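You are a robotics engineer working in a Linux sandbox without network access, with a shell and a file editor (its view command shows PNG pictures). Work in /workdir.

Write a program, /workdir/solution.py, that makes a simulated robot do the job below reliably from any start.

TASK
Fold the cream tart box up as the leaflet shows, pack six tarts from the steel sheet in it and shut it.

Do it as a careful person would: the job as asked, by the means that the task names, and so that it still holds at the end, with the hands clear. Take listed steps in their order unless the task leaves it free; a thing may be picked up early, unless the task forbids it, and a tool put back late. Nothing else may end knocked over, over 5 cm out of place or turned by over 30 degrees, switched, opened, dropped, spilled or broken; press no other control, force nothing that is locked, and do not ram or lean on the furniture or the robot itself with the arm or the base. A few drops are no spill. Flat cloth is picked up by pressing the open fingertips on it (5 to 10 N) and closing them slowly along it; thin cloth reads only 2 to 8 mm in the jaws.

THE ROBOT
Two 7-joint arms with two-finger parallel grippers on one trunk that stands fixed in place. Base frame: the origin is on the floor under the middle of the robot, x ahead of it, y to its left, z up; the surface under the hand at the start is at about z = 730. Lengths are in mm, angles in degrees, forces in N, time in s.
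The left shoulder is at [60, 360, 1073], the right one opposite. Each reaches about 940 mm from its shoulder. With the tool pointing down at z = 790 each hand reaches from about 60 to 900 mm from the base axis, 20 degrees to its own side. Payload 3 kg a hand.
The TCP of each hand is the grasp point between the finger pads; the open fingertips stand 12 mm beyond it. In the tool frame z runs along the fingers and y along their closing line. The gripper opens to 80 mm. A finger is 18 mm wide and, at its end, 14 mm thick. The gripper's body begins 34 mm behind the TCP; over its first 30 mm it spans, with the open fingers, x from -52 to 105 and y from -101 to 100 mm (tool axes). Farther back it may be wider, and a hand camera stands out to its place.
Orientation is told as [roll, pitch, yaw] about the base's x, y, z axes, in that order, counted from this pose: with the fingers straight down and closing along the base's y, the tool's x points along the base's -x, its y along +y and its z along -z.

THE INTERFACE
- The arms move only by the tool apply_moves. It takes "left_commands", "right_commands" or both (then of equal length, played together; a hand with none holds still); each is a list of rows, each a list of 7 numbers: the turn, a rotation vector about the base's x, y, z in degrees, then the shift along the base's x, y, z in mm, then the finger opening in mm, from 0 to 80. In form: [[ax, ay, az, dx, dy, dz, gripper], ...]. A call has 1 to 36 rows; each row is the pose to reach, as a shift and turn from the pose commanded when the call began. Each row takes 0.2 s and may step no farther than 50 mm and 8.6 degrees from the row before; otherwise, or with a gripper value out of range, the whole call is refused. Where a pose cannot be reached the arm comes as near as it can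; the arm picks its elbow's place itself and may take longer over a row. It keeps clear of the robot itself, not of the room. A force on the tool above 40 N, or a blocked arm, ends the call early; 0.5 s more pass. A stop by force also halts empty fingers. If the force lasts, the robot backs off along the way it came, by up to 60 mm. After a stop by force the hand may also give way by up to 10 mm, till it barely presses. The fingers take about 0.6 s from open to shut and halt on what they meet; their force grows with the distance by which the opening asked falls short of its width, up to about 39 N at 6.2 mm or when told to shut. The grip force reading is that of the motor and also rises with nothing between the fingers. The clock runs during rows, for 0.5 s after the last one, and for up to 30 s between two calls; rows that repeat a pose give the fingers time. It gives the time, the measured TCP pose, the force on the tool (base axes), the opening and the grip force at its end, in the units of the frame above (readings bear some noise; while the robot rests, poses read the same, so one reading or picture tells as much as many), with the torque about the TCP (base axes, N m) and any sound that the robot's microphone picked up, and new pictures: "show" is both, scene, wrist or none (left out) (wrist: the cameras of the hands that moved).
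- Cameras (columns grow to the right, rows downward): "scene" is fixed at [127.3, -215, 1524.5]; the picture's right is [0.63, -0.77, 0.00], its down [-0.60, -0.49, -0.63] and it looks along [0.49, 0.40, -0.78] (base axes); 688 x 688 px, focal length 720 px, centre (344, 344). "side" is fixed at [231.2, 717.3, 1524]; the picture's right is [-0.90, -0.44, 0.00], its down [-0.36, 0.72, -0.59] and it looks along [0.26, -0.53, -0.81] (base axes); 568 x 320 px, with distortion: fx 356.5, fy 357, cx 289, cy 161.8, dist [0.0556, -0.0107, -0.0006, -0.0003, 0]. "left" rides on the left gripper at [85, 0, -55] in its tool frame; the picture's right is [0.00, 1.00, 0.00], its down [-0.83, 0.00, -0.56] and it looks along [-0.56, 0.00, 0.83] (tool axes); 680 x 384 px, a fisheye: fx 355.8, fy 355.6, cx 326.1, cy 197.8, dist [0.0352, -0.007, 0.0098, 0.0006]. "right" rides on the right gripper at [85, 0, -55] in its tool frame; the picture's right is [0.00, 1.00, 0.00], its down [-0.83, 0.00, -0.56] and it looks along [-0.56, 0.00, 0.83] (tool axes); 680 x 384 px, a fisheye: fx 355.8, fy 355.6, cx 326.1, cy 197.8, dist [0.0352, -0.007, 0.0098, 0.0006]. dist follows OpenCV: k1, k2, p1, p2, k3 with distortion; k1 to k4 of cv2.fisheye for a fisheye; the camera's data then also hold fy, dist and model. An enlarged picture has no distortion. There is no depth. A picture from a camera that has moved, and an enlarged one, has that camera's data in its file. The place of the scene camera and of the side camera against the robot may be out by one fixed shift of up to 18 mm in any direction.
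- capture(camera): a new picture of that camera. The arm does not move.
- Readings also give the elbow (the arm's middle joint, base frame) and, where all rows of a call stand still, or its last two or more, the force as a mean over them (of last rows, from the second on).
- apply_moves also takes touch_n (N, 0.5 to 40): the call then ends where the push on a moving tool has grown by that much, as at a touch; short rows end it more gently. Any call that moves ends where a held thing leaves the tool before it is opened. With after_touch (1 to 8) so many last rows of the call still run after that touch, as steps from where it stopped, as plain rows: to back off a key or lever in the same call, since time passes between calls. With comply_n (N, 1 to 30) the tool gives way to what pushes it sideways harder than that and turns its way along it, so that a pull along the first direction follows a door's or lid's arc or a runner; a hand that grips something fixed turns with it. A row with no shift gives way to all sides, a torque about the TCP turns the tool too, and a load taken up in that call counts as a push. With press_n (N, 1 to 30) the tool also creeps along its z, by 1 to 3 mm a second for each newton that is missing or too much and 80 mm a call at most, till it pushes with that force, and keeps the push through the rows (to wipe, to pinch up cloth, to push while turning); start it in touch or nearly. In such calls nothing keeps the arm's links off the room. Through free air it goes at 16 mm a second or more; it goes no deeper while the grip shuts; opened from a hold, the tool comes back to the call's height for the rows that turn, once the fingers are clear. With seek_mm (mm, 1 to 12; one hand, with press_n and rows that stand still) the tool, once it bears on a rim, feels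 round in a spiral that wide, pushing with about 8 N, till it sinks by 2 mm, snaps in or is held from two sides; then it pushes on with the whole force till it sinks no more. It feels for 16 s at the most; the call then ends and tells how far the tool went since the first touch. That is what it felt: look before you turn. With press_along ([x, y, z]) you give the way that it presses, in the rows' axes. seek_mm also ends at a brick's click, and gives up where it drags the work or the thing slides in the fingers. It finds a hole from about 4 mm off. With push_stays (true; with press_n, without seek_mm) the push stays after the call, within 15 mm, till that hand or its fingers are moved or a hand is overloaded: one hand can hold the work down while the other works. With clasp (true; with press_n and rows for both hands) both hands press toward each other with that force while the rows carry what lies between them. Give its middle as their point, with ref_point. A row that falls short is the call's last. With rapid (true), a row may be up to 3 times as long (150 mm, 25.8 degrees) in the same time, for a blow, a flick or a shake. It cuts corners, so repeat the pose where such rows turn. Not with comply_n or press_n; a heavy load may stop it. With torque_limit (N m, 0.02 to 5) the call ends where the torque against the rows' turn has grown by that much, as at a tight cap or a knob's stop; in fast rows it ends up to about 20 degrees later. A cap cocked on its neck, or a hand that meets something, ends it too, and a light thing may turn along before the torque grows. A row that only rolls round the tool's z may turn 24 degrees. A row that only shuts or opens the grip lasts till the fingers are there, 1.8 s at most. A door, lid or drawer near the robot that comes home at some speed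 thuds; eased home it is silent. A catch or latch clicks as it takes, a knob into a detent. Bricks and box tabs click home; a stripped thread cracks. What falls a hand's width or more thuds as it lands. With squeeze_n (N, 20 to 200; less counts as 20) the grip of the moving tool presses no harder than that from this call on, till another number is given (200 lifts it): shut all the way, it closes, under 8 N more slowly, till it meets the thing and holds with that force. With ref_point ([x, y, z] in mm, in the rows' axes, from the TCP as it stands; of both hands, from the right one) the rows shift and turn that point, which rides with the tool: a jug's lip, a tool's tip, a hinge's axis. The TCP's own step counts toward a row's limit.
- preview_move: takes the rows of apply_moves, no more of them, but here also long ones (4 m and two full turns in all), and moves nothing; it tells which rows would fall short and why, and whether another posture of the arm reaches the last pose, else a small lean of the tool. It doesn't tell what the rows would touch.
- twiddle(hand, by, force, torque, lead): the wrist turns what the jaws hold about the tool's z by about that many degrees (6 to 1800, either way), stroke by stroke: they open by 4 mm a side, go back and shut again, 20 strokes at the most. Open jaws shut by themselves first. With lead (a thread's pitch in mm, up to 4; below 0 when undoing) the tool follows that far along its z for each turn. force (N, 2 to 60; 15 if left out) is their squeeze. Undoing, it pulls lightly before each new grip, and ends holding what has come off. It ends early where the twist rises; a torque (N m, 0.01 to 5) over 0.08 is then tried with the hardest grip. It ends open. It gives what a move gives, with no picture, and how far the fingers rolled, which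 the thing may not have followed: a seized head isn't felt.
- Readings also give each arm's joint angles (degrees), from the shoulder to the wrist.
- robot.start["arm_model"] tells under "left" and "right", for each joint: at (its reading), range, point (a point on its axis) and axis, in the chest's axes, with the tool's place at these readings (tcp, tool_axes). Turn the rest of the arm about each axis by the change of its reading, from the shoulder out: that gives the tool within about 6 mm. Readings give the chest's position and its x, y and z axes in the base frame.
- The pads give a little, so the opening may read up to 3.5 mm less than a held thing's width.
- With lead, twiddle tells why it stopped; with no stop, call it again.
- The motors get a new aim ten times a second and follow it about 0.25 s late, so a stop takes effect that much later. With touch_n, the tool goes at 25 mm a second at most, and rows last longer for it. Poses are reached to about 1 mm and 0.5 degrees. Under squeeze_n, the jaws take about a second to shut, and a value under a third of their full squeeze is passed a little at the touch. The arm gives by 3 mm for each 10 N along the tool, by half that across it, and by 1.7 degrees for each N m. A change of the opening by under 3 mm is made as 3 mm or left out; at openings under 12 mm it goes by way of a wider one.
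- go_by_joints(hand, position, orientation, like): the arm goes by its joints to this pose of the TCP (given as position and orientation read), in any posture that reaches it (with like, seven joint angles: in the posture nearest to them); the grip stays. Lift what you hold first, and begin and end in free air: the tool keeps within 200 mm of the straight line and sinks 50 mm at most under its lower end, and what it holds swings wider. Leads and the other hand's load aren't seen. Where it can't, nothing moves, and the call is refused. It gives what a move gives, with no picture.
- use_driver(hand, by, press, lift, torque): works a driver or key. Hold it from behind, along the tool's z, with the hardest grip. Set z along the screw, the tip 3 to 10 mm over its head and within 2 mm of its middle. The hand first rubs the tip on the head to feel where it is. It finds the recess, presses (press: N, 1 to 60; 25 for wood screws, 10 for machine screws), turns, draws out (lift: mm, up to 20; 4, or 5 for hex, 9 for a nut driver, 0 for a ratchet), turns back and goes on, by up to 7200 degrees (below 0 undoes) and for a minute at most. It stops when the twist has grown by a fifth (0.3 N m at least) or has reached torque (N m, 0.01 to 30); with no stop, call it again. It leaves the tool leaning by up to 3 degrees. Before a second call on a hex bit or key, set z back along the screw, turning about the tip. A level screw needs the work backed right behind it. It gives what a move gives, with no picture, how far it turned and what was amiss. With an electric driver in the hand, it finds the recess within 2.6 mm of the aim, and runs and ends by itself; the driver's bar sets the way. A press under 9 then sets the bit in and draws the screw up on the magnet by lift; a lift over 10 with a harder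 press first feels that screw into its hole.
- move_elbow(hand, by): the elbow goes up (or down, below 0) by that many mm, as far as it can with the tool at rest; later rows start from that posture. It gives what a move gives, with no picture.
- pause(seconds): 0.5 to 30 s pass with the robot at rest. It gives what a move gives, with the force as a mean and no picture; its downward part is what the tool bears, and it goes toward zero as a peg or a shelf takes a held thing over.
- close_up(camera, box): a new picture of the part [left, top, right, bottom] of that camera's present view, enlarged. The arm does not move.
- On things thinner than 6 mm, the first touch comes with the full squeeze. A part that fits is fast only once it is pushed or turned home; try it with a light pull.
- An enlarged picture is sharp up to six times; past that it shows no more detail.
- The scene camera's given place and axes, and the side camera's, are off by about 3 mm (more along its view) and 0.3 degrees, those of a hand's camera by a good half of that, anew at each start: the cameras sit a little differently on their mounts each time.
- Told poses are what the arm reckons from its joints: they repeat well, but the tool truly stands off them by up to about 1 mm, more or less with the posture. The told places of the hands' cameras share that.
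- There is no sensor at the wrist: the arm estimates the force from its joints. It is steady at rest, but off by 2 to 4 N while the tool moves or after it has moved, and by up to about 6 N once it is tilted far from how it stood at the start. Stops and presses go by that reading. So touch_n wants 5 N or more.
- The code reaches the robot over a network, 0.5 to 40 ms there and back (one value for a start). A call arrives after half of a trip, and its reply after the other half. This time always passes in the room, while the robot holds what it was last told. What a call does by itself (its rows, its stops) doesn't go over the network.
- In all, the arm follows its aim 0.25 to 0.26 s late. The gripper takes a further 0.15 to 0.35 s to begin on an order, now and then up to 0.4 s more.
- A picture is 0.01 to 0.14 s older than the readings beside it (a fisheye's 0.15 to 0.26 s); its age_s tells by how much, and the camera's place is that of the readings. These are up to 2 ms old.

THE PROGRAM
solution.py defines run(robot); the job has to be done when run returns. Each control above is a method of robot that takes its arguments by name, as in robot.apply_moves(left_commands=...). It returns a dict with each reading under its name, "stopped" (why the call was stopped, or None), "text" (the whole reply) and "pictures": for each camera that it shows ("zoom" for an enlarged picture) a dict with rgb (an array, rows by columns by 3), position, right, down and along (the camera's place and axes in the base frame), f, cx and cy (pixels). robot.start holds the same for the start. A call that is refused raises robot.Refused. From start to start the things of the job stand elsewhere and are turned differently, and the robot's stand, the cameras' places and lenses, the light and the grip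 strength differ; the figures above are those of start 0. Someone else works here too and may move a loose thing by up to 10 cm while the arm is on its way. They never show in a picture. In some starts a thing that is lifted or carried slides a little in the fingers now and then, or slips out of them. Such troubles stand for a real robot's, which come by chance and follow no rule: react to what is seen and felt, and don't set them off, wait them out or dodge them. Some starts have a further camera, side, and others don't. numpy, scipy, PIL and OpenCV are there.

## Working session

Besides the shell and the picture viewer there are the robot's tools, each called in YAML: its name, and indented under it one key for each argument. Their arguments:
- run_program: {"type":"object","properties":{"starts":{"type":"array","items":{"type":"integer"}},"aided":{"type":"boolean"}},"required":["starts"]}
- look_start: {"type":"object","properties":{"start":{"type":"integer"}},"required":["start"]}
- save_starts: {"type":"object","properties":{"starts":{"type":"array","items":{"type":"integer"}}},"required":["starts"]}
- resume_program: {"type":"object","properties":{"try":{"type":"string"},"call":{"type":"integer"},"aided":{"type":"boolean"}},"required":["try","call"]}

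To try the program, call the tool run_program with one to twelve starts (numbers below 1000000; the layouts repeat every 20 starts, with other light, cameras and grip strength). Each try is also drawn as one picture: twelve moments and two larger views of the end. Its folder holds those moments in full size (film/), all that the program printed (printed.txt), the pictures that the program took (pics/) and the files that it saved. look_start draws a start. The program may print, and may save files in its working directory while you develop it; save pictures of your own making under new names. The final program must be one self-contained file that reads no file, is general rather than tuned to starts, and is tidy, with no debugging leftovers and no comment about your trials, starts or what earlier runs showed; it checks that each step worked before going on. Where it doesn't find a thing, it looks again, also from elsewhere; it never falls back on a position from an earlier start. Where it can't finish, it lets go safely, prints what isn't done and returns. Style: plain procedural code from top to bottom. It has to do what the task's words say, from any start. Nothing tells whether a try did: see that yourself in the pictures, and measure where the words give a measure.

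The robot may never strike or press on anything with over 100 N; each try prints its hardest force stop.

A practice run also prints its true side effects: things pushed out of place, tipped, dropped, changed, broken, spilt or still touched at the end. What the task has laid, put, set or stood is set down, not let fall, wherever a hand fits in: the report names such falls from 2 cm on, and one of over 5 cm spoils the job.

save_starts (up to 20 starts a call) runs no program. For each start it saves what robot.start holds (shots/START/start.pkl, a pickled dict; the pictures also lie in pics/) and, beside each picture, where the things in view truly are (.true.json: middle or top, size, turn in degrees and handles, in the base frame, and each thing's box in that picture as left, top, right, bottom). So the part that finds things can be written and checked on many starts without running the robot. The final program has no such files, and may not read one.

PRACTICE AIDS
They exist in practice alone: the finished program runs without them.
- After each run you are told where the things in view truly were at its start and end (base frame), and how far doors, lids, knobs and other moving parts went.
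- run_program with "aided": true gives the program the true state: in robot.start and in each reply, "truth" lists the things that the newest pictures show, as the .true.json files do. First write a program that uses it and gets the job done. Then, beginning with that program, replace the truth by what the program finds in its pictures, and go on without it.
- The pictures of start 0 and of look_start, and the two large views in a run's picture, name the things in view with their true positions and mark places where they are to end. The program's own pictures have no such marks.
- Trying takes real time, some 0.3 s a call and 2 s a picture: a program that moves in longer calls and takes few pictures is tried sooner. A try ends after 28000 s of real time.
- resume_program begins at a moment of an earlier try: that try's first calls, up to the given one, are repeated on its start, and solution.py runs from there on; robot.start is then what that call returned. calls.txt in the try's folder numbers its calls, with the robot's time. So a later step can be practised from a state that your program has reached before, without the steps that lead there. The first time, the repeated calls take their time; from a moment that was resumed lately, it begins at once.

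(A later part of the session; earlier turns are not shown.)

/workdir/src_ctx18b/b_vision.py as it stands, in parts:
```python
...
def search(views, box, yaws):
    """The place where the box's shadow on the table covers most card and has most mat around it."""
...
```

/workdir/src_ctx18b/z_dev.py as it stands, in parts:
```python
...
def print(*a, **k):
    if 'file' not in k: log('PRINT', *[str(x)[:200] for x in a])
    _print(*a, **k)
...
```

```bash
cd /workdir && cat src/a_motion.py
```

```text
"""Fold the cream tart box as the leaflet shows, pack six tarts in it and shut it.

The hand cameras track a hinged model of the box by its outline against the blue mat. Each crease
is over-bent and held, because card springs back, while the other hand pins the box down.

Box frame: the origin is on the table under the middle of the base, y points to the lid, z up.
A hand pose is (TCP, tool axes as columns, finger opening). Lengths are in mm, angles in degrees.
"""
import re
from contextlib import suppress

import cv2
import numpy as np
from scipy.optimize import least_squares
from scipy.sparse import csr_matrix
from scipy.sparse.csgraph import dijkstra
from scipy.spatial.transform import Rotation

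X, Y, Z = np.eye(3)
HANDS = ('left', 'right')
OTHER = {'left': 'right', 'right': 'left'}
SIDE = {'left': 1, 'right': -1}
TOOL_DOWN = np.diag([-1.0, 1.0, -1.0])
TABLE = 730.0
CARD = 2.9
TIP = (0, 0, 12)
TIP_FRONT = (-9, 0, 12)
TIP_BACK = (9, 0, 12)
WRIST = (0, 0, -207)

# All that is known so far: the robot, its last reply, the hands' aims, the box, the cameras' mounts and the surroundings.
S = {}


class Trouble(Exception):
    """A step did not go as planned and may be tried again."""


class OutOfReach(Trouble):
    """An arm cannot follow its rows."""


class Unfinished(Exception):
    """The job cannot be finished."""


# ---------------------------------------------------------------- geometry

def unit(v):
    return np.asarray(v, float) / np.linalg.norm(v)


def rot(axis, degrees):
    return cv2.Rodrigues(unit(axis) * np.radians(degrees))[0]


def sin(degrees):
    return np.sin(np.radians(degrees))


def cos(degrees):
    return np.cos(np.radians(degrees))


def wrapped(degrees):
    return (degrees + 180) % 360 - 180


def leaning(camera_side, lean=0):
    """Tool axes with the fingers down, the camera on the given side and the hand leaning to it."""
    side = unit(camera_side)
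    z = -side * sin(lean) - Z * cos(lean)
    x = side * cos(lean) - Z * sin(lean)
    return np.stack([x, np.cross(z, x), z], 1)


def to_world(points, box=None):
    box = box or S['box']
    return np.asarray(points, float) @ rot(Z, box['yaw']).T + [box['x'], box['y'], TABLE]


def to_box(points, box=None):
    box = box or S['box']
    return (np.asarray(points, float) - [box['x'], box['y'], TABLE]) @ rot(Z, box['yaw'])


def at(place, axes, opening, point=TIP):
    """The hand pose that puts a point of the tool on a place."""
    return np.asarray(place, float) - axes @ np.asarray(point, float), axes, opening


def raised(pose, by):
    return pose[0] + Z * by, pose[1], pose[2]


def opened(pose, opening):
    return pose[0], pose[1], opening


def world(pose, box=None):
    """A hand pose of the box frame in the base frame."""
    box = box or S['box']
    return to_world(pose[0], box), rot(Z, box['yaw']) @ pose[1], pose[2]


def above(x, y, height, yaw, opening=80):
    """A pose in the base frame with the fingers down and their tips at a height over the table."""
    return np.array([x, y, TABLE + height + TIP[2]]), rot(Z, yaw) @ TOOL_DOWN, opening


# ---------------------------------------------------------------- moving the arms

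def reading(hand, name):
    return np.array(S['reply'][hand + '_' + name], float)


def measured(hand):
    turn = Rotation.from_euler('xyz', reading(hand, 'orientation'), degrees=True).as_matrix()
    return reading(hand, 'position'), turn @ TOOL_DOWN


def tip_height(hand):
    position, axes = measured(hand)
    return (position + axes @ TIP)[2] - TABLE


def box_force(hand):
    return reading(hand, 'contact_force') @ rot(Z, S['box']['yaw'])


def sync(*hands):
    """Count further rows from where the hands are measured to be."""
    for hand in hands:
        S['aim'][hand] = measured(hand) + (S['aim'][hand][2],)


def rows_through(ways, mm, degrees):
    """Rows in small steps through each hand's poses, with the hands passing their poses together."""
    rows = {hand: [S['aim'][hand]] for hand in ways}
    for index in range(max(len(poses) for poses in ways.values())):
        legs = {hand: (rows[hand][-1], poses[min(index, len(poses) - 1)]) for hand, poses in ways.items()}
        turns = {hand: Rotation.from_matrix(b[1] @ a[1].T).as_rotvec() for hand, (a, b) in legs.items()}
        steps = max(max(np.linalg.norm(b[0] - a[0]) / mm, np.degrees(np.linalg.norm(turns[hand])) / degrees)
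                    for hand, (a, b) in legs.items())
        count = max(1, int(np.ceil(steps - 1e-6)))
        for hand, (a, b) in legs.items():
            rows[hand] += [(a[0] + (b[0] - a[0]) * t, Rotation.from_rotvec(turns[hand] * t).as_matrix() @ a[1],
                            a[2] + (b[2] - a[2]) * t) for t in np.arange(1, count + 1) / count]
    return {hand: poses[1:] for hand, poses in rows.items()}


def as_rows(hand, poses):
    origin, axes, _ = S['aim'][hand]
    return [np.r_[Rotation.from_matrix(a @ axes.T).as_rotvec(degrees=True), p - origin, np.clip(g, 0, 80)].tolist()
            for p, a, g in poses]


def move_both(ways, mm=40, degrees=8, soft=0, **options):
    """Move each given hand through its poses. Raises Trouble where the robot stops or falls short.

    The robot may stop for a lost thing where card or pastry only gives in the grip, or for a jolt at the hand that
    holds still. As many such stops as soft tells are passed over.
    """
    rows = rows_through(ways, mm, degrees)
    for first in range(0, max(len(poses) for poses in rows.values()), 36):
        commands = {hand + '_commands': as_rows(hand, poses[first:first + 36]) for hand, poses in rows.items()}
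        S['aim'].update({hand: poses[first:first + 36][-1] for hand, poses in rows.items()})
        reply = S['reply'] = S['robot'].apply_moves(**commands, **options)
        S['clicks'] += sum(line.count('click') for line in reply['text'].splitlines() if line.startswith('heard'))
        stop = re.search(r'row (\d+)(?: \((\w+) hand)?', reply['stopped'] or '')
        if stop and soft and ('left the tool' in reply['stopped'] or stop[2] in set(HANDS) - set(ways)):
            rest = {hand: rows.get(hand, [])[first + int(stop[1]) - 1:] or [S['aim'][hand]] for hand in HANDS}
            sync(*HANDS)
            return move_both(rest, mm, degrees, soft - 1, **options)
        if reply['stopped']:
            sync(*HANDS)
            raise (OutOfReach if 'blocked' in reply['stopped'] else Trouble)(reply['stopped'])
        if 'out of reach' in reply['text'] or any(np.linalg.norm(measured(h)[0] - S['aim'][h][0]) > 20 for h in rows):
            sync(*rows)
            raise OutOfReach('a hand fell short of its aim')


def check_reach(stances):
    """Ask the robot, without moving, whether the arms can go through stances of the box frame."""
    commands = {hand + '_commands': as_rows(hand, [world(stance[hand]) for stance in stances]) for hand in stances[0]}
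    if 'would fall short' in S['robot'].preview_move(**commands)['text']:
        raise OutOfReach('the arms have too little room here')


def move(hand, poses, **options):
    move_both({hand: poses}, **options)


def work(hand, poses, **options):
    """Move a hand through poses of the box frame."""
    move(hand, [world(pose) for pose in poses], **options)


def pause(seconds):
    S['reply'] = S['robot'].pause(seconds=seconds)


def bearing_of(hand, position):
    x, y, _ = position - S['shoulder'][hand]
    return np.degrees(np.arctan2(y, x))


def yaw_of(hand, pose):
    """The hand's turn about the vertical, counted within the range of its wrist."""
    middle = bearing_of(hand, pose[0]) - 45 * SIDE[hand]
    return middle + wrapped(np.degrees(np.arctan2(-pose[1][1, 0], -pose[1][0, 0])) - middle)


def arm_at(hand, joints):
    """The TCP, the tool axes and the elbow at these joint angles."""
    model = S['arms'][hand]
    points = np.array(list(model['point']) + [model['tcp']], float)
    axes = np.array(model['axis'], float)
    tool = np.array(model['tool_axes'], float).T
    for i in range(7):
        turn = rot(axes[i], joints[i] - model['at'][i])
        points[i + 1:] = (points[i + 1:] - points[i]) @ turn.T + points[i]
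        axes[i + 1:] = axes[i + 1:] @ turn.T
        tool = turn @ tool
    return points[7] + S['chest'], tool, points[3] + S['chest']


def set_posture(hand, tilt=0):
    """High over the table, give the arm a plain posture with its elbow up, or tilted outward by an angle."""
    position, axes, _ = S['aim'][hand]
    wanted = arm_shape(hand, position[None], axes[None], tilt)[0][0]
    if np.linalg.norm(reading(hand, 'elbow') - wanted) < 20 and abs(reading(hand, 'joint angles')[2]) < 25:
        return
    low, high = np.array(S['arms'][hand]['range'], float).T
    bearing = bearing_of(hand, position)
    guess = [-SIDE[hand] * bearing, 25, 0, 120, 0, 40, SIDE[hand] * (yaw_of(hand, S['aim'][hand]) - bearing)]

    def misfit(joints):
        tcp, tool, elbow = arm_at(hand, joints)
        return np.r_[3 * (tcp - position), 900 * Rotation.from_matrix(tool @ axes.T).as_rotvec(),
                     0.2 * (elbow - wanted), 0.03 * joints[2]]

    joints = least_squares(misfit, np.clip(guess, low + 1, high - 1), bounds=(low, high), xtol=1e-4).x
    orientation = Rotation.from_matrix(axes @ TOOL_DOWN).as_euler('xyz', degrees=True)
    try:
        S['reply'] = S['robot'].go_by_joints(hand=hand, position=position.tolist(),
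                                             orientation=orientation.tolist(), like=joints.tolist())
    except S['robot'].Refused:
        return
    sync(hand)


def route(hand, goal, height):
    """Up to a height, across with the wrist turning inside its range, and down to the goal. At no height, straight there."""
    if not height:
        return [goal] * 3
    start = S['aim'][hand]
    up, down = (raised(pose, max(0, TABLE + height + TIP[2] - pose[0][2])) for pose in (start, goal))
    first, last = yaw_of(hand, start), yaw_of(hand, goal)
    across = [(up[0] + (down[0] - up[0]) * t, rot(Z, first + (last - first) * t) @ TOOL_DOWN, goal[2]) for t in (1 / 3, 2 / 3)]
    return [up, *across, down, goal, goal, goal]


def go(goals, height=90):
    """Bring hands to their goals through free air, with the fingertips at least this high on the way."""
    move_both({hand: route(hand, goal, height) for hand, goal in goals.items()})
    sync(*goals)
```

```bash
cd /workdir && cat src/d_look.py
```

```text
# ---------------------------------------------------------------- keeping track of the box

def parked(hand):
    return above(370, min(S.get('wall', 650) - 155, 600), 340, -90) if hand == 'left' else above(420, -170, 290, 90)


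def let_go():
    """Free both hands from whatever they touch and lift them clear. A pinning hand holds the card down till last."""
    for _ in range(3):
        pinning, S['pinning'] = S['pinning'], None
        ways = {}
        for hand in HANDS:
            position, axes, opening = S['aim'][hand]
            gap = S['reply'][hand + '_finger_gap']
            loose = position, axes, min(gap + 24, 80) if S['reply'][hand + '_finger_force'] > 1 else opening
            rise = max(0, 90 - tip_height(hand))
            ways[hand] = [loose] * 4 + [raised(loose, rise / 5), raised(loose, rise)]
        with suppress(Trouble):
            if pinning:
                move(pinning, [raised((*measured(pinning), 80), CARD - 3 - tip_height(pinning))], mm=2)
                move(OTHER[pinning], ways.pop(OTHER[pinning]), mm=15)
            return move_both(ways, mm=15)


def drawn_in(hand, pose, by=150):
    """A pose shifted toward the hand's own shoulder, as far as the arm can fold, but not close to the trunk."""
    home = (S['shoulder'][hand] - pose[0]) * [1, 1, 0]
    x, y, z = pose[0] + unit(home) * np.clip(np.linalg.norm(home) - 440, 0, by)
    return np.array([max(x, min(pose[0][0], 380)), y, z]), pose[1], pose[2]


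def draw_back(hand):
    """Raise an arm's elbow and take its hand to its parking place."""
    with suppress(S['robot'].Refused):
        S['reply'] = S['robot'].move_elbow(hand=hand, by=250)
    pose = S['aim'][hand]
    move(hand, [drawn_in(hand, pose) if hand == 'right' else raised(drawn_in(hand, pose, 30), max(0, 200 - tip_height(hand)))])
    go({hand: parked(hand)}, 280)
    set_posture(hand)


def lift_to(goals):
    """Bring hands to goals high over the table, one by one where they are in each other's way."""
    for order in ((), HANDS[::-1], HANDS, HANDS[::-1]):
        try:
            for hand in order:
                draw_back(hand)
            if max(tip_height(hand) for hand in HANDS) < 120:
                move('right', [drawn_in('right', S['aim']['right'])])
            go(goals, 280 if order else 200)
            break
        except Trouble as trouble:
            print('On lifting the hands:', trouble)
            let_go()
    else:
        raise Unfinished('the hands cannot be lifted clear')
    for hand in goals:
        set_posture(hand)


def overview():
    """A picture of the box from each hand, high on either side of it."""
    corners = np.vstack(list(panel_corners(S['box']).values()))
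    x, y, _ = (corners.min(0) + corners.max(0)) / 2
    x, y = np.clip(x, 380, 560), np.clip(y, 0, 340)
    lift_to({'left': above(x, y + 135, 280, -90), 'right': above(x, y - 135, 280, 90)})
    S['views'] = [snap(hand) for hand in HANDS]
    return S['views']


def distance_moved(a, b):
    return np.linalg.norm((to_world([(0, -100, 0), (0, 200, 0)], a) - to_world([(0, -100, 0), (0, 200, 0)], b)), axis=1).max()


def sprung_hinges(box):
    """The creases that have been bent and stand at whatever angle they have sprung back to."""
    walls = ['left side', 'right side', 'front wall', 'wall top', 'inner wall'] if box.get('inner wall', 0) < 90 else []
    splayed = [name for name in PANELS if name.endswith('ear') and box.get(name, 0) < -3]
    return splayed + [name for name in walls + ['left wing', 'right wing', 'tuck', 'back wall', 'lid'] if box.get(name, 0) > 3]


def rated_fit(views, guess, most_doubt):
    """The box fitted from a guess: how well the pictures bear it out, whether that is enough, and the box."""
    box, agreeing, spread = fit(views, guess, sprung_hinges(guess), (10, 6, 4, 3))
    doubt = contradiction(views, box)
    return agreeing * (1 - 2 * doubt), agreeing > 60 and spread < 1.5 and doubt < most_doubt, box


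def locate(choices=({},)):
    """Look where the box is and, if a hand got to work on it, which set of hinge angles it has. Gives how far it has moved."""
    before, choices = S['box'], choices if S['at work'] else [{}]
    for span, most_doubt in ((0, 0.15), (24, 0.15), (60, 0.2), (60, 0.28)):
        views = overview()
        expected = {**before, **choices[0]}
        found = search(views, expected, before['yaw'] + np.arange(-span, span + 1, 4)) if span else expected
        places = [before, fit(views, found)[0]]
        guesses = [scan_hinges(views, place, choices) for place in places]
        if span:
            guesses += [{**place, **choice} for place in places for choice in choices]
        _, enough, S['box'] = max((rated_fit(views, guess, most_doubt) for guess in guesses), key=lambda rating: rating[0])
        if enough:
            return distance_moved(before, S['box'])
        if not span:
            S['box'] = before
    raise Unfinished('the box cannot be made out')


def confirm_place():
    """Make sure from where the hands are that the box is still where it was seen."""
    views = [snap(hand) for hand in HANDS]
    box, _, spread = fit(views, S['box'], sprung_hinges(S['box']))
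    doubted = S.pop('doubted', None)
    confirmed = doubted and distance_moved(doubted, S['box']) < 3
    if not confirmed and (distance_moved(box, S['box']) > 5 + 3 * min(spread, 4) or contradiction(views, box) > 0.35):
        S['doubted'] = S['box']
        raise Trouble('the box seems to have moved')


def hover(stance, height=200, ahead=()):
    """Bring hands to poses just over the box; make sure that it has not moved and that the stances ahead can be reached.

    The right hand comes in low from its own side, under the left arm, whose elbow may be tilted out of its way.
    """
    S['at work'] = False
    goals = {hand: world(pose) for hand, pose in stance.items()}
    tilt = TILTS[tilted_margins(ahead, [box_place()]).argmax()] if ahead else 0
    go({hand: raised(goal, 65 if tilt else 0) if hand == 'left' else drawn_in(hand, goal) for hand, goal in goals.items()}, height)
    if tilt:
        set_posture('left', tilt)
    go(goals, 0)
    confirm_place()
    if ahead:
        check_reach(ahead)
    S['at work'] = True


def gather_tarts(views):
    """The tarts that the views show, each from the camera that is most nearly over it."""
    sightings = [(np.linalg.norm(tart - view['position'][:2]), tuple(tart)) for view in views for tart in find_tarts(view)]
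    tarts = []
    for distance, tart in sorted(sightings):
        if distance < 420 and tart[1] > S['mat end'] - 15 and all(np.linalg.norm(other - tart) > 30 for other in tarts):
            tarts.append(np.array(tart))
    return tarts


def survey():
    """Find the flat blank, the tarts and the bounds of the table, and calibrate the hand cameras on the blank."""
    for x, apart in ((480, 0), (400, -70), (540, 50)):
        lift_to({'left': above(x, 420 + apart, 290, -90), 'right': above(x, -150 - apart, 290, 90)})
        fresh = [snap(hand) for hand in HANDS]
        S['box'] = fit(fresh, search(fresh, ORIGIN, np.arange(-180, 180, 5)))[0]
        if contradiction(fresh, S['box']) < 0.3:
            break
    else:
        raise Unfinished('the blank is not to be seen')
    for _ in range(3):
        blank = overview()
        x, y, _ = to_world((0, 60, 0))
        x = np.clip(x - 70, 370, 480)
        lift_to({'left': above(x, min(y + 130, 480), 280, -10), 'right': above(x, y - 150, 280, 20)})
        blank += [snap(hand) for hand in HANDS]
        box = calibrate(blank, fit(blank, S['box'])[0])
        if contradiction(blank, box) < 0.1:
            break
        S['mount'] = {hand: np.zeros(7) for hand in HANDS}
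        S['box'] = fit(blank[2:], search(blank[2:], box, box['yaw'] + np.arange(-40, 41, 4)))[0]
    S['box'] = box
    views = fresh + blank + [view_of(hand, S['robot'].start['pictures'][hand]) for hand in HANDS]
    find_bounds(views)
    for x, y in ((420, -100), (560, -100), (480, 150)):
        if len(gather_tarts(views)) >= 6:
            break
        lift_to({'left': parked('left'), 'right': above(x, y, 280, 90)})
        views.append(snap('right'))
    tarts = gather_tarts(views)
    if len(tarts) < 4:
        raise Unfinished('the tarts are not to be seen')
    S['sheet'] = cv2.minAreaRect(np.float32(tarts))
    S['sheet top'] = 26
    find_leaflet(views)


# ---------------------------------------------------------------- moving the box

def on_card(x, y, camera_side):
    return at((x, y, CARD), leaning(camera_side), 14)


def on_side(hand, z=16, opening=None, y=20):
    """Astride the side wall that is nearer to the hand."""
    if opening is None:
        opening = 36 if S['box'].get(hand + ' side', 0) > 70 else 80
    return at((92 * SIDE[hand], y, z), leaning(Y * SIDE[hand]), opening)


SLIDE_GRIPS = [{'left': on_card(*left, left_side), 'right': on_card(*right, right_side)}
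               for left, right in (((118, 100), (-118, -103)), ((118, 100), (-20, -150)), ((20, 200), (20, -150)),
                                   ((40, 100), (-118, -103)), ((-20, 100), (-20, -150)))
               for left_side in (X, Y) for right_side in (-X, -Y)]


def along_path(pose, path):
    return [world(pose, dict(zip(PLACE, place))) for place in path]


def slide(goal):
    """Slide the flat blank to a place under the fingertips of both hands."""
    line = np.linspace(box_place(), goal, 6)
    grip = max(SLIDE_GRIPS, key=lambda g: min(work_margin([g], line).min(), 15))
    path = plan_path(goal, [grip])
    hover({hand: raised(pose, 70) for hand, pose in grip.items()})
    move_both({hand: [world(raised(pose, 4))] for hand, pose in grip.items()}, mm=15)
    move_both({hand: [world(raised(pose, -2.5))] for hand, pose in grip.items()}, mm=1.8)
    move_both({hand: along_path(raised(pose, -2.5), path) for hand, pose in grip.items()}, mm=6, degrees=1.2)
    S['box'] = {**S['box'], **dict(zip(PLACE, goal))}
    move_both({hand: [world(raised(pose, z)) for z in (4, 12, 80)] for hand, pose in grip.items()})


def pinch_side(hand, y=20):
    work(hand, [on_side(hand, y=y)], mm=15)
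    work(hand, [on_side(hand, opening=0, y=y)] * 5, squeeze_n=25)
    if S['reply'][hand + '_finger_gap'] < 0.8:
        raise Trouble('the side wall is not between the fingers')


def release_side(hand, y=20):
    work(hand, [on_side(hand, opening=0, y=y)] + [on_side(hand, y=y)] * 4 + [on_side(hand, 90, y=y)], mm=20)


def take_side(hand):
    lift_to({OTHER[hand]: parked(OTHER[hand])})
    hover({hand: on_side(hand, 75)})
    pinch_side(hand)


def straighten_side(hand):
    take_side(hand)
    release_side(hand)


def carry(goal, hands):
    """Take the box by a side wall and lead it over the table to a place. Where an arm has fallen short, the hands take turns."""
    line = np.linspace(box_place(), goal, 6)
    room = {hand: np.min([stance_margin({hand: on_side(hand, z)}, line, 0) for z in (16, 120)]) for hand in hands}
    able = sorted((hand for hand in hands if room[hand] >= min(max(room.values()), 0)), key=room.get, reverse=True)
    hand = able[len(S['shunned']) % len(able)]
    path = plan_path(goal, [{hand: on_side(hand)}])
    take_side(hand)
    move(hand, along_path(on_side(hand, 17.5, 0), path), mm=12, degrees=4)
    S['box'] = {**S['box'], **dict(zip(PLACE, goal))}
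    release_side(hand)


def make_room(stances, later, yaws):
    """Move the box, if need be, to where the hands have room for their stances."""
    for attempt in range(5):
        room = step_margin(stances, yaws, [box_place()])[0] + 2 * attempt
        if room >= 5:
            return
        goal, best = best_place(stances, later, yaws)
        if room >= best - 5:
            return
        upright = [hand for hand in HANDS if S['box'].get(hand + ' side', 0) > 36]
        if upright:
            carry(goal, upright)
        else:
            slide(goal)
        locate()
```

```bash
cd /workdir && awk '/STEP 7/,0' runs/143_start193/log.txt | grep -v "fit (" | head -30; grep -n "lift_front_edge\|push_edge\|skim_height" runs/143_start193/moves.txt | awk -F: '$2+0>274' | head -24 | cut -c1-220
```

```text
 274   520 STEP 7 front wall
 274   520   room [20. 11.] 20
 278   526      fit hover 1.6
 289   538   pushed 13 [ -0. -18.   3.]
 310   580   located moved 4.2 (485.2 214.8 2.6) ls=83 lbe=86 lfe=86 rs=87 rbe=86 rfe=86 fw=16 | TRUE (484 215 2 t0) fw=1 ls=82 wt=38 rs=88 lfe=84 lbe=83 rfe=84 rbe=89
 310   580   room [20. 11.] 20
 314   587      fit hover 1.4
 325   600   pushed 13 [ -2. -15.  14.]
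 347   643   located moved 3.0 (486.8 213.9 3.3) ls=83 lbe=86 lfe=86 rs=87 rbe=86 rfe=86 fw=17 | TRUE (486 214 3 t0) fw=1 ls=82 wt=38 rs=88 lfe=83 lbe=83 rfe=84 rbe=89
 347   643   room [20. 11.] 20
 351   649      fit hover 1.2
 362   663   pushed 13 [ -3. -13.  13.]
 383   706   located moved 2.0 (487.8 212.9 3.7) ls=82 lbe=86 lfe=86 rs=87 rbe=86 rfe=86 fw=16 | TRUE (487 213 4 t0) fw=1 ls=82 wt=38 rs=87 lfe=83 lbe=83 rfe=84 rbe=89
 383   706   room [20. 11.] 20
 387   712      fit hover 0.8
 398   724   pushed 13 [ -2. -13.  12.]
 412   753    !! stopped in row 1 (left hand): the force on the tool passed its limit at 40 N (the readings are from after the stop); the commanded pose is now the mea []
 420   767   located moved 4.0 (489.9 211.4 4.7) ls=82 lbe=86 lfe=86 rs=86 rbe=86 rfe=86 fw=17 | TRUE (489 211 5 t0) ls=82 wt=42 rs=87 lfe=83 lbe=83 rfe=84 rbe=89 iw=1
 420   767   room [20. 11.] 20
 424   774      fit hover 1.4
 435   786   pushed 13 [ -3. -13.  14.]
 456   828   located moved 1.7 (490.8 210.9 5.1) ls=82 lbe=86 lfe=86 rs=86 rbe=86 rfe=86 fw=17 | TRUE (490 211 5 t0) fw=1 ls=82 wt=38 rs=87 lfe=83 lbe=83 rfe=84 rbe=89
 456   828   room [20. 11.] 20
 460   835      fit hover 1.3
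 471   848   pushed 13 [ -4. -13.  13.]
 492   890   located moved 2.4 (492.4 211.0 5.6) ls=82 lbe=86 lfe=86 rs=85 rbe=86 rfe=86 fw=16 | TRUE (491 211 5 t0) fw=1 ls=81 wt=38 rs=85 lfe=83 lbe=83 rfe=84 rbe=89
 492   890   room [20. 11.] 20
 496   896      fit hover 1.5
 507   909   pushed 13 [ -3. -13.  11.]
 521   937    !! stopped in row 8 (left hand): the force on the tool passed its limit at 40 N (the readings are from after the stop); the commanded pose is now the mea []
173:283 531.3 skim_height L [24.5 97.   5.5] F [-9.2 -1.2 22.5] g79.9/0.1 tl 2 ey 350 | R* [ -18.6 -195.8    2.9] F [ 0.5 -1.5  0.6] g13.9/0.0 tl -6 ey -161 | 
174:284 533.2 skim_height L [24.5 97.   5.5] F [-8.7 -0.9 21.7] g79.9/0.0 tl 2 ey 350 | R* [ -18.9 -195.1    0.4] F [-2.5 -1.3  5.5] g13.9/0.0 tl -6 ey -160 | 
175:285 534.4 skim_height L [24.6 97.   5.5] F [-9.  -1.1 21.9] g79.9/0.1 tl 2 ey 350 | R* [ -18.2 -195.4    1.6] F [ 0.2 -0.3 -0.3] g13.9/0.0 tl -6 ey -160 | 
176:286 536.1 push_edge L [25.8 98.5  5.4] F [-5.3  1.4 20.8] g79.9/0.0 tl 2 ey 351 | R* [ -17.6 -189.1    0.9] F [ -1.1 -11.2   2.4] g11.6/0.0 tl -6 ey -157 | 
177:287 536.8 push_edge L [26.1 99.3  5.4] F [-5.2  3.4 20.2] g79.9/0.1 tl 2 ey 351 | R* [ -17.8 -187.7    1.1] F [ -0.1 -13.4   2.6] g10.9/0.0 tl -6 ey -157 | 
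178:288 537.5 push_edge L [26.2 99.8  5.4] F [-4.6  4.6 19.7] g79.9/0.1 tl 2 ey 351 | R* [ -17.9 -187.     1.1] F [ -0.5 -15.1   3. ] g10.6/0.1 tl -6 ey -156 | 
179:289 538.3 push_edge L [ 26.7 100.9   5.4] F [-4.2  6.5 19.5] g79.9/0.0 tl 2 ey 351 | R* [ -17.6 -185.5    1.1] F [ -0.2 -17.7   3.1] g9.9/0.1 tl -7 ey -155 | 
180:290 541.8 lift_front_edge L [ 26.7 101.8   5.5] F [-3.7  7.9 19.6] g79.9/0.1 tl 2 ey 351 | R* [ -17.8 -162.1   48.4] F [ 2.1 -5.2  1.9] g12.9/0.1 tl -0 ey -192 | 
181:291 544.1 lift_front_edge L [ 26.7 101.2   5.5] F [-3.8  6.6 19.9] g79.9/0.1 tl 2 ey 351 | R* [ -19.4 -198.     4.2] F [-0.5  1.8  3.6] g13.2/0.0 tl 2 ey -192 | 
204:319 592.5 skim_height L [25.1 97.2  5.6] F [-7.2 -0.6 25.7] g79.9/0.1 tl 2 ey 351 | R* [ -18.5 -195.     2.8] F [ 0.3 -1.4 -0.6] g13.9/0.1 tl -7 ey -159 | 
205:320 594.5 skim_height L [25.1 97.2  5.6] F [-6.8 -0.5 25.2] g79.9/0.0 tl 2 ey 351 | R* [ -18.2 -194.8    0.3] F [ 0.5 -1.6  6.3] g13.9/0.1 tl -7 ey -157 | 
206:321 595.7 skim_height L [25.1 97.2  5.6] F [-7.1 -0.5 25.6] g79.9/0.2 tl 2 ey 351 | R* [ -18.2 -195.     0.7] F [ 2.  -0.9  0.4] g13.9/0.0 tl -7 ey -158 | 
207:322 597.5 push_edge L [25.3 97.5  5.6] F [-6.   0.2 24.7] g79.9/0.1 tl 2 ey 351 | R* [ -17.9 -186.5    3.8] F [-1.7 -9.4  6.9] g11.6/0.0 tl -7 ey -157 | 
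208:323 598.2 push_edge L [25.6 97.8  5.4] F [-5.1  0.4 24.2] g79.9/0.0 tl 2 ey 351 | R* [ -17.4 -185.4    4.4] F [ -1.3 -11.4   9.2] g11.2/0.1 tl -7 ey -157 | 
209:324 598.9 push_edge L [25.8 98.   5.4] F [-4.7  0.8 24.1] g79.9/0.0 tl 2 ey 351 | R* [ -17.  -183.4    5.9] F [ -1.7 -13.7  13. ] g10.9/0.1 tl -7 ey -156 | 
210:325 599.6 push_edge L [26.1 98.8  5.4] F [-3.8  1.8 23.2] g79.9/0.0 tl 2 ey 351 | R* [ -16.5 -182.1    6.3] F [ -2.2 -15.   14. ] g10.6/0.1 tl -7 ey -156 | 
211:326 603.1 lift_front_edge L [26.1 98.8  5.4] F [-4.1  1.2 23.6] g79.9/0.0 tl 2 ey 351 | R* [ -18.4 -160.1   47.6] F [ 0.2 -1.8 -0.2] g13.5/0.1 tl -1 ey -187 | 
212:327 605.7 lift_front_edge L [26.1 98.8  5.4] F [-4.3  1.6 23.9] g79.9/0.2 tl 2 ey 351 | R* [ -18.1 -198.8    3.9] F [0.4 0.4 4.2] g13.5/0.0 tl 1 ey -189 | 
235:356 655.7 skim_height L [25.2 97.2  5.4] F [-6.6  1.9 26. ] g79.9/0.1 tl 2 ey 346 | R* [ -18.7 -195.8    1.8] F [0.7 0.1 0.2] g14.5/0.1 tl -3 ey -177 | 
236:357 657.6 skim_height L [25.2 97.3  5.4] F [-6.   1.8 25.7] g79.9/0.0 tl 2 ey 346 | R* [ -18.3 -195.6    0.4] F [-0.3 -1.6  8.6] g14.9/0.9 tl -3 ey -176 | 
237:358 658.7 skim_height L [25.2 97.3  5.4] F [-6.5  1.9 26.1] g79.9/0.0 tl 2 ey 346 | R* [ -18.3 -195.7    0.4] F [ 2.5 -0.1  2.4] g14.5/0.3 tl -3 ey -177 | 
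238:359 660.4 push_edge L [25.3 97.4  5.4] F [-5.9  2.  25.5] g79.9/0.1 tl 2 ey 346 | R* [ -18.6 -186.9    3.5] F [-2.7 -9.7  7.3] g12.5/0.2 tl -2 ey -176 | 
239:360 661.2 push_edge L [25.6 97.7  5.4] F [-5.5  2.7 25.6] g79.9/0.0 tl 2 ey 346 | R* [ -17.9 -185.7    4. ] F [ -2.5 -11.    8.9] g12.2/0.1 tl -2 ey -176 | 
240:361 661.9 push_edge L [26.1 98.   5.4] F [-4.8  3.5 25.2] g79.9/0.0 tl 2 ey 346 | R* [ -17.3 -183.7    5.5] F [ -4.1 -12.6  10.5] g11.9/0.1 tl -2 ey -176 | 
```

```bash
cd /workdir && cat > t20a.py <<'E'
import glob,re,sys
rows=[]
for d in sorted(glob.glob('runs/1[0-4]*_start*')):
    try: L=open(d+'/moves.txt').read().split('\n')
    except: continue
    i=0
    while i<len(L):
        if ' lift_front_edge ' in L[i]:
            j=i-1; n=0
            while ' push_edge ' in L[j]: j-=1; n+=1
            def R(l):
                m=re.search(r'R\*? \[(.*?)\] F \[(.*?)\]',l); return [round(float(x),1) for x in m[1].split()],[round(float(x),1) for x in m[2].split()]
            try: print(d[5:],L[i].split()[0],'n',n,'idle',R(L[j])[1],'push',R(L[i-1]),'top',R(L[i]))
            except Exception as e: print(d,'?',e)
            i+=2
        i+=1
E
python3 t20a.py | tail -70
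```

```text
106_start42 270 n 3 idle [-0.6, -0.7, -1.9] push ([-17.4, -189.0, 0.2], [-4.2, -16.6, 1.2]) top ([-17.6, -165.6, 47.8], [-2.3, -6.7, -0.3])
106_start43 290 n 4 idle [0.1, -0.1, 1.6] push ([-18.9, -188.9, 1.2], [-3.5, -15.2, 0.7]) top ([-18.4, -164.0, 48.8], [-2.0, -4.5, 2.5])
106_start45 264 n 2 idle [1.2, 1.6, 0.3] push ([-17.6, -188.8, 0.8], [-2.2, -14.5, 4.5]) top ([-17.9, -168.7, 47.6], [0.1, -5.9, 5.1])
106_start46 232 n 3 idle [-0.1, 1.3, 0.3] push ([-18.5, -187.0, 1.0], [-3.6, -15.9, 5.4]) top ([-18.3, -164.5, 48.7], [2.2, -3.6, 2.2])
106_start47 203 n 1 idle [0.8, 0.4, -0.7] push ([-18.3, -190.6, 0.6], [-2.4, -16.5, 1.0]) top ([-18.5, -170.7, 47.4], [-0.9, -8.5, 0.3])
106_start49 236 n 3 idle [0.9, -2.2, 0.0] push ([-17.9, -188.9, 1.0], [-2.7, -17.3, 1.2]) top ([-17.7, -166.1, 48.5], [-1.3, -6.4, 1.1])
106_start50 250 n 2 idle [-1.5, -1.6, 0.7] push ([-18.2, -189.5, 0.9], [-2.9, -17.9, 5.5]) top ([-18.3, -168.3, 47.7], [-1.4, -6.9, 2.9])
106_start51 216 n 2 idle [-1.0, 0.8, -0.7] push ([-18.4, -188.5, 1.3], [-5.9, -15.8, 4.9]) top ([-18.7, -167.7, 47.7], [-2.7, -4.9, 1.0])
106_start56 201 n 3 idle [0.4, -1.4, -1.1] push ([-18.2, -187.7, 1.7], [-3.8, -18.5, 5.2]) top ([-18.4, -165.2, 48.1], [-0.3, -5.6, 1.0])
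111_start47 203 n 2 idle [-1.0, -1.8, -0.7] push ([-17.3, -188.9, 0.9], [-2.6, -17.6, 3.0]) top ([-16.9, -168.3, 47.5], [-1.4, -5.9, -0.8])
112_start47 203 n 2 idle [1.2, -2.2, -1.0] push ([-17.9, -189.7, 1.4], [-2.7, -17.8, 0.9]) top ([-17.9, -167.8, 47.8], [-1.3, -6.4, -1.7])
113_start47 204 n 3 idle [1.6, -2.8, -1.2] push ([-17.3, -188.5, 1.5], [-2.2, -19.6, 3.4]) top ([-17.5, -165.6, 47.4], [-2.1, -7.0, -0.7])
116_start47 222 n 2 idle [0.2, -1.2, -1.0] push ([-16.8, -188.6, 1.1], [-0.6, -17.4, 3.5]) top ([-16.7, -168.2, 47.2], [0.4, -7.8, -0.7])
116_start56 199 n 3 idle [0.7, -0.2, 0.3] push ([-17.7, -187.2, 0.9], [-1.2, -16.2, 2.8]) top ([-17.8, -165.0, 48.5], [0.6, -6.7, 0.1])
117_start56 200 n 4 idle [1.4, -0.6, -0.5] push ([-17.8, -186.2, 1.3], [-1.0, -17.5, 2.8]) top ([-17.5, -163.1, 48.5], [1.0, -6.5, 1.3])
118_start56 199 n 3 idle [1.2, -0.3, -0.2] push ([-17.5, -187.5, 1.2], [-0.9, -15.5, 2.6]) top ([-17.8, -165.4, 48.3], [1.0, -7.0, -0.1])
118_start56 228 n 4 idle [0.7, -1.2, 0.1] push ([-17.5, -185.4, 0.9], [-1.7, -18.0, 3.6]) top ([-17.6, -161.9, 47.4], [1.0, -5.7, 0.6])
119_start56 199 n 3 idle [1.3, 0.3, 0.2] push ([-17.4, -187.8, 1.2], [-1.1, -15.4, 2.3]) top ([-17.2, -165.7, 48.8], [0.5, -6.7, -0.2])
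120_start43 246 n 3 idle [0.2, -0.6, 2.4] push ([-17.1, -186.8, 1.2], [-1.2, -16.6, 7.5]) top ([-17.3, -165.5, 47.4], [-1.2, -6.7, 1.9])
120_start44 261 n 3 idle [-0.6, -0.2, 0.7] push ([-17.1, -187.3, 1.4], [-2.5, -15.3, 4.5]) top ([-17.2, -165.8, 47.9], [-0.3, -6.7, 1.8])
120_start45 261 n 2 idle [-0.3, 2.5, 2.1] push ([-17.3, -188.2, 0.7], [-2.2, -13.6, 5.6]) top ([-17.5, -168.0, 47.6], [-1.3, -5.1, 2.7])
120_start48 216 n 3 idle [0.6, -1.4, 0.2] push ([-17.7, -187.3, 1.2], [-0.7, -17.6, 5.0]) top ([-17.8, -165.7, 47.4], [-0.1, -7.0, 2.8])
120_start51 192 n 3 idle [-0.8, -1.4, -0.4] push ([-16.7, -187.8, 1.6], [-3.1, -18.2, 6.5]) top ([-17.2, -165.6, 48.0], [-0.0, -6.7, 1.9])
120_start52 257 n 1 idle [1.2, 0.2, -2.8] push ([-17.6, -189.9, 0.7], [-2.2, -14.8, 1.7]) top ([-17.8, -170.2, 47.2], [-0.9, -7.7, -0.5])
120_start53 180 n 3 idle [-0.4, -0.2, 0.5] push ([-17.5, -187.2, 0.8], [-2.3, -15.4, 3.9]) top ([-17.6, -165.9, 47.6], [-1.1, -6.9, 0.0])
120_start57 204 n 3 idle [2.1, 1.6, 2.1] push ([-18.5, -187.4, 1.2], [0.7, -15.6, 1.2]) top ([-18.3, -165.0, 49.1], [1.1, -2.2, 0.6])
121_start140 244 n 3 idle [-0.4, -1.4, 0.9] push ([-17.7, -186.5, 0.8], [-2.3, -18.2, 6.8]) top ([-17.9, -164.3, 47.5], [0.2, -7.2, 2.1])
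121_start141 191 n 2 idle [0.6, 0.5, 0.9] push ([-17.4, -189.0, 1.2], [-3.3, -14.9, 7.2]) top ([-17.6, -167.4, 48.1], [-0.6, -7.8, 2.4])
121_start142 259 n 2 idle [1.4, 1.5, -1.2] push ([-17.0, -187.7, 1.5], [-0.3, -13.7, 5.6]) top ([-16.9, -168.1, 47.3], [-0.1, -6.6, 0.0])
121_start146 232 n 2 idle [-0.8, 1.3, 0.8] push ([-17.9, -188.4, 0.7], [-0.3, -14.3, 4.3]) top ([-17.7, -167.9, 47.6], [-0.3, -5.9, 0.0])
121_start147 204 n 2 idle [1.2, 0.9, -1.2] push ([-17.7, -188.8, 1.6], [0.5, -15.4, 2.9]) top ([-17.4, -168.3, 48.6], [4.6, -5.1, 1.8])
121_start150 183 n 3 idle [-0.1, 1.4, 1.7] push ([-16.6, -187.3, 0.5], [-1.0, -15.0, 4.8]) top ([-16.8, -164.9, 47.6], [1.5, -5.4, 1.2])
121_start154 240 n 3 idle [3.2, 1.2, 2.3] push ([-17.9, -186.9, -0.1], [1.1, -14.3, 5.9]) top ([-18.1, -165.2, 46.4], [1.3, -3.7, 1.6])
121_start155 234 n 2 idle [0.4, 1.6, 2.0] push ([-17.3, -188.3, 1.4], [-0.2, -15.8, 6.9]) top ([-17.9, -167.3, 47.3], [3.2, -2.8, 2.8])
121_start156 255 n 4 idle [-0.3, 0.2, 0.4] push ([-18.1, -185.7, 0.8], [-1.8, -16.9, 4.3]) top ([-18.0, -161.9, 48.1], [0.9, -4.9, 2.4])
121_start158 238 n 3 idle [-0.3, -3.0, 1.5] push ([-17.5, -186.9, 0.7], [-3.1, -18.9, 7.1]) top ([-18.0, -164.9, 47.3], [0.8, -6.6, 2.0])
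121_start159 204 n 3 idle [0.3, -1.8, -1.5] push ([-17.6, -187.0, 1.6], [-2.3, -17.6, 1.1]) top ([-17.7, -165.2, 48.8], [0.8, -7.2, -0.4])
123_start160 238 n 2 idle [-0.9, -0.5, 0.1] push ([-17.4, -187.6, -0.2], [-2.6, -17.7, 7.0]) top ([-17.9, -167.5, 46.5], [-0.4, -8.1, 2.1])
123_start161 194 n 3 idle [0.5, -1.4, -1.0] push ([-17.5, -187.5, 0.8], [-1.6, -19.2, 6.4]) top ([-17.5, -164.0, 48.0], [-0.7, -6.4, 3.3])
123_start162 232 n 3 idle [-1.1, -0.2, -0.2] push ([-18.0, -187.3, 0.9], [-2.9, -17.3, 5.1]) top ([-17.7, -165.1, 48.5], [-2.7, -4.7, 1.8])
123_start163 246 n 2 idle [-1.1, -0.0, 0.6] push ([-17.5, -189.0, -0.7], [-4.9, -17.0, 5.9]) top ([-18.1, -167.5, 46.3], [-0.8, -7.1, 1.8])
123_start164 232 n 2 idle [0.5, 0.2, 0.0] push ([-18.3, -189.4, 0.2], [-1.1, -15.3, 2.2]) top ([-18.1, -168.7, 47.4], [0.9, -4.6, 1.3])
123_start165 335 n 3 idle [1.1, -0.9, 0.6] push ([-17.5, -187.6, 0.5], [-0.6, -16.4, 5.1]) top ([-17.4, -165.4, 47.7], [2.5, -4.5, 0.9])
123_start168 253 n 1 idle [-0.0, 1.5, -0.1] push ([-17.5, -190.7, 0.5], [-2.2, -14.0, 3.5]) top ([-17.2, -171.1, 47.5], [-0.5, -6.7, 0.3])
123_start169 195 n 1 idle [-2.0, 2.0, -0.8] push ([-17.2, -190.1, 1.6], [-3.0, -13.0, 5.8]) top ([-17.6, -170.5, 47.9], [-2.6, -8.0, 0.1])
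123_start171 190 n 2 idle [0.1, 0.1, 2.4] push ([-18.1, -188.4, 0.8], [-1.2, -15.8, 5.7]) top ([-18.1, -167.4, 47.7], [-0.2, -5.9, 1.0])
123_start172 256 n 2 idle [-0.4, 0.8, 1.0] push ([-17.2, -188.6, 0.9], [-2.1, -15.3, 4.6]) top ([-17.1, -167.8, 47.9], [-0.2, -5.4, 0.1])
123_start173 205 n 3 idle [-0.2, -0.8, 0.2] push ([-17.5, -186.6, 0.7], [-2.8, -16.8, 3.7]) top ([-17.7, -165.5, 47.6], [1.1, -6.8, 2.1])
123_start177 211 n 3 idle [2.1, -0.2, 0.3] push ([-18.1, -187.7, 1.1], [-0.0, -16.3, 0.8]) top ([-18.0, -165.7, 48.5], [0.6, -4.6, 2.9])
143_start179 245 n 2 idle [0.7, -1.2, 0.6] push ([-17.4, -189.4, -0.8], [-1.7, -16.8, 1.2]) top ([-17.2, -167.4, 47.5], [-0.2, -7.7, 2.8])
143_start180 325 n 2 idle [0.5, -2.0, 1.4] push ([-17.6, -189.5, 0.4], [-2.9, -17.8, 4.9]) top ([-17.5, -168.6, 46.8], [0.0, -8.1, 0.6])
143_start181 297 n 3 idle [1.2, -3.1, -1.6] push ([-18.0, -188.0, 0.0], [-2.9, -19.6, 5.0]) top ([-17.6, -165.2, 47.0], [0.2, -7.3, -0.7])
143_start183 238 n 2 idle [1.6, 1.4, -0.5] push ([-17.1, -188.5, 0.8], [0.1, -15.5, 4.8]) top ([-17.4, -168.1, 47.6], [-1.9, -5.9, 1.8])
143_start185 350 n 3 idle [1.6, -1.1, 2.7] push ([-18.1, -187.4, 0.4], [-0.5, -17.2, 4.3]) top ([-18.1, -165.7, 47.5], [0.7, -6.5, 1.6])
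143_start186 280 n 3 idle [-0.1, -0.6, 0.7] push ([-18.3, -187.7, 0.4], [-3.0, -17.4, 3.8]) top ([-18.4, -165.6, 47.0], [-2.3, -6.1, 2.2])
143_start188 300 n 3 idle [-1.4, 1.5, 2.2] push ([-17.2, -186.2, 0.9], [-1.7, -14.2, 5.7]) top ([-17.3, -165.1, 48.2], [-2.0, -5.6, 6.0])
143_start188 336 n 4 idle [-0.4, 0.2, 2.8] push ([-17.5, -185.8, 0.4], [-2.8, -17.8, 5.0]) top ([-17.4, -162.9, 47.7], [0.5, -4.3, 3.8])
143_start188 372 n 4 idle [0.1, -0.5, 2.9] push ([-17.5, -184.5, 0.2], [-0.5, -14.9, 5.8]) top ([-17.5, -162.0, 47.9], [0.2, -4.1, 3.9])
143_start192 282 n 2 idle [0.1, -0.5, -0.3] push ([-17.9, -188.4, 0.2], [-2.7, -17.5, 4.6]) top ([-17.5, -168.1, 46.9], [-1.8, -6.3, 0.6])
143_start193 290 n 4 idle [0.2, -0.3, -0.3] push ([-17.6, -185.5, 1.1], [-0.2, -17.7, 3.1]) top ([-17.8, -162.1, 48.4], [2.1, -5.2, 1.9])
143_start193 326 n 4 idle [2.0, -0.9, 0.4] push ([-16.5, -182.1, 6.3], [-2.2, -15.0, 14.0]) top ([-18.4, -160.1, 47.6], [0.2, -1.8, -0.2])
143_start193 363 n 4 idle [2.5, -0.1, 2.4] push ([-17.3, -182.2, 6.0], [-3.4, -13.1, 12.8]) top ([-18.2, -161.3, 47.3], [0.3, -1.2, -0.3])
143_start193 399 n 4 idle [0.6, -0.9, 0.0] push ([-17.0, -182.0, 6.3], [-1.7, -12.8, 11.8]) top ([-19.2, -161.0, 47.3], [0.6, -2.0, -1.2])
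143_start193 436 n 4 idle [1.6, -0.4, -1.4] push ([-17.0, -181.6, 5.9], [-2.6, -12.7, 13.6]) top ([-17.8, -160.9, 46.8], [0.4, -1.3, -0.7])
143_start193 472 n 4 idle [1.9, -0.6, -0.3] push ([-17.3, -182.2, 6.8], [-3.5, -13.4, 13.1]) top ([-18.3, -160.9, 48.2], [1.3, -1.6, -0.4])
143_start193 508 n 4 idle [1.3, -0.6, 0.0] push ([-17.0, -182.2, 6.2], [-2.6, -13.3, 11.2]) top ([-18.6, -160.9, 47.5], [0.6, -0.5, -1.6])
143_start193 545 n 4 idle [0.6, 0.9, -0.6] push ([-16.7, -182.1, 6.8], [-4.3, -13.1, 14.2]) top ([-17.7, -160.9, 48.2], [2.4, -1.1, -0.1])
143_start194 294 n 3 idle [-0.6, -0.1, -1.3] push ([-17.4, -188.4, 1.0], [-2.5, -18.2, 5.5]) top ([-17.8, -165.5, 48.1], [-1.9, -6.4, 0.1])
143_start195 286 n 3 idle [2.0, 0.1, 1.1] push ([-17.1, -187.4, 1.2], [0.4, -16.3, 4.7]) top ([-17.4, -165.3, 47.8], [1.3, -2.9, -0.1])
143_start199 242 n 3 idle [-3.1, -1.8, -0.6] push ([-17.9, -187.0, 0.0], [-2.6, -17.7, 3.0]) top ([-17.8, -164.4, 47.3], [-1.1, -8.5, -0.1])
```

```bash
cd /workdir && awk '/STEP 7/,0' runs/143_start188/log.txt | grep -v "fit (" | head -30 | cut -c1-230; cat mkres.py; cat /tmp/x2.txt; ls /tmp/*.pkl
```

```text
 285   555 STEP 7 front wall
 285   555   room [20. 11.] 20
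 289   562      fit hover 0.3
 299   573   pushed 11 [ -2. -14.   6.]
 320   615   located moved 2.6 (409.2 296.5 2.8) ls=87 lbe=86 lfe=86 rs=86 rbe=86 rfe=86 | TRUE (409 298 3 t0) wt=7 ls=87 lfe=89 iw=-1 bw=-2 rs=86 lid=2 lbe=82 tuck=1 rfe=85 rbe=95
 320   615   room [20. 11.] 20
 324   621      fit hover 1.4
 335   634   pushed 13 [ -3. -18.   5.]
 356   676   located moved 1.8 (410.2 296.8 3.2) ls=87 lbe=86 lfe=86 rs=85 rbe=86 rfe=86 | TRUE (410 298 3 t0) fw=2 wt=8 ls=87 lfe=89 iw=-1 bw=-2 rs=86 lid=2 lbe=82 tuck=1 rfe=85 rbe=95
 356   676   room [20. 11.] 20
 360   682      fit hover 0.6
 371   694   pushed 13 [ -1. -15.   6.]
 384   723    !!  ['heard: click, click']
 394   740   located moved 1.3 (411.0 296.8 3.4) ls=89 lbe=86 lfe=86 rs=89 rbe=86 rfe=86 fw=89 wt=84 iw=95 | TRUE (411 298 3 t0) fw=89 wt=80 ls=89 lfe=90 iw=99 bw=-2 rs=90 lid=1 lbe=82 tuck=1 rfe=90 rbe=95
 394   740   room [20. 11.] 20
 398   745      fit hover 0.3
 405   754   located moved 0.3 (411.1 296.6 3.4) ls=89 lbe=86 lfe=86 rs=89 rbe=86 rfe=86 fw=89 wt=84 iw=95 | TRUE (411 298 3 t1) fw=89 wt=87 ls=89 lfe=90 iw=92 bw=-2 rs=90 lid=2 lbe=82 tuck=1 rfe=90 rbe=95
 405   754 STEP 8 left wing
 405   754 PRINT The box is folded, packed and shut.
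"""mkres.py PICKLE STEP CALL: harness build from a state rebuilt offline; extra code is read from stdin"""
import sys,glob,pickle,py_compile,numpy as np,json
def plain(v):
    if isinstance(v, dict): return {k: plain(x) for k, x in v.items()}
    if isinstance(v, (list, tuple, np.ndarray)): return [plain(x) for x in v]
    return v.item() if isinstance(v, np.generic) else v
S,box=pickle.load(open(sys.argv[1],'rb'))
base=[json.loads(l) for l in open('/workdir/runs/123_start164/state.jsonl')][-1]['S']
st={**base,**plain(S),'box':plain(box),'sheet top':10 if sys.argv[2]=='13' else 26,'shunned':[]}
for k in ('shoulder','arms','chest'): st.pop(k)
s=''.join(open(f).read() for f in sorted(glob.glob('/workdir/src/[a-g]_*.py')))+open('/workdir/src/z_dev.py').read()
s=s.replace('RESUME = None','RESUME = '+repr({'step':int(sys.argv[2]),'call':int(sys.argv[3]),'S':{**st,**{k:base[k] for k in ('shoulder','arms','chest')}}}))
open('/workdir/solution.py','w').write(s+sys.stdin.read()); py_compile.compile('/workdir/solution.py',doraise=True)
LAST = 6
TRIES = 1
def make_room(*a): pass
def tr(hand):
    S['robot'].capture(camera=hand)
    log(' tr', *[(h[0], to_box(measured(h)[0] + measured(h)[1] @ TIP).round(1).tolist(), box_force(h).round().tolist()) for h in HANDS], truthstr())
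_p, _l = pause, lift_off
def pause(s): tr('right'); _p(s); tr('right')
def lift_off(*a): _l(*a); tr('right')
/tmp/ears.pkl
/tmp/held.pkl
/tmp/s1004.pkl
/tmp/s1039.pkl
```

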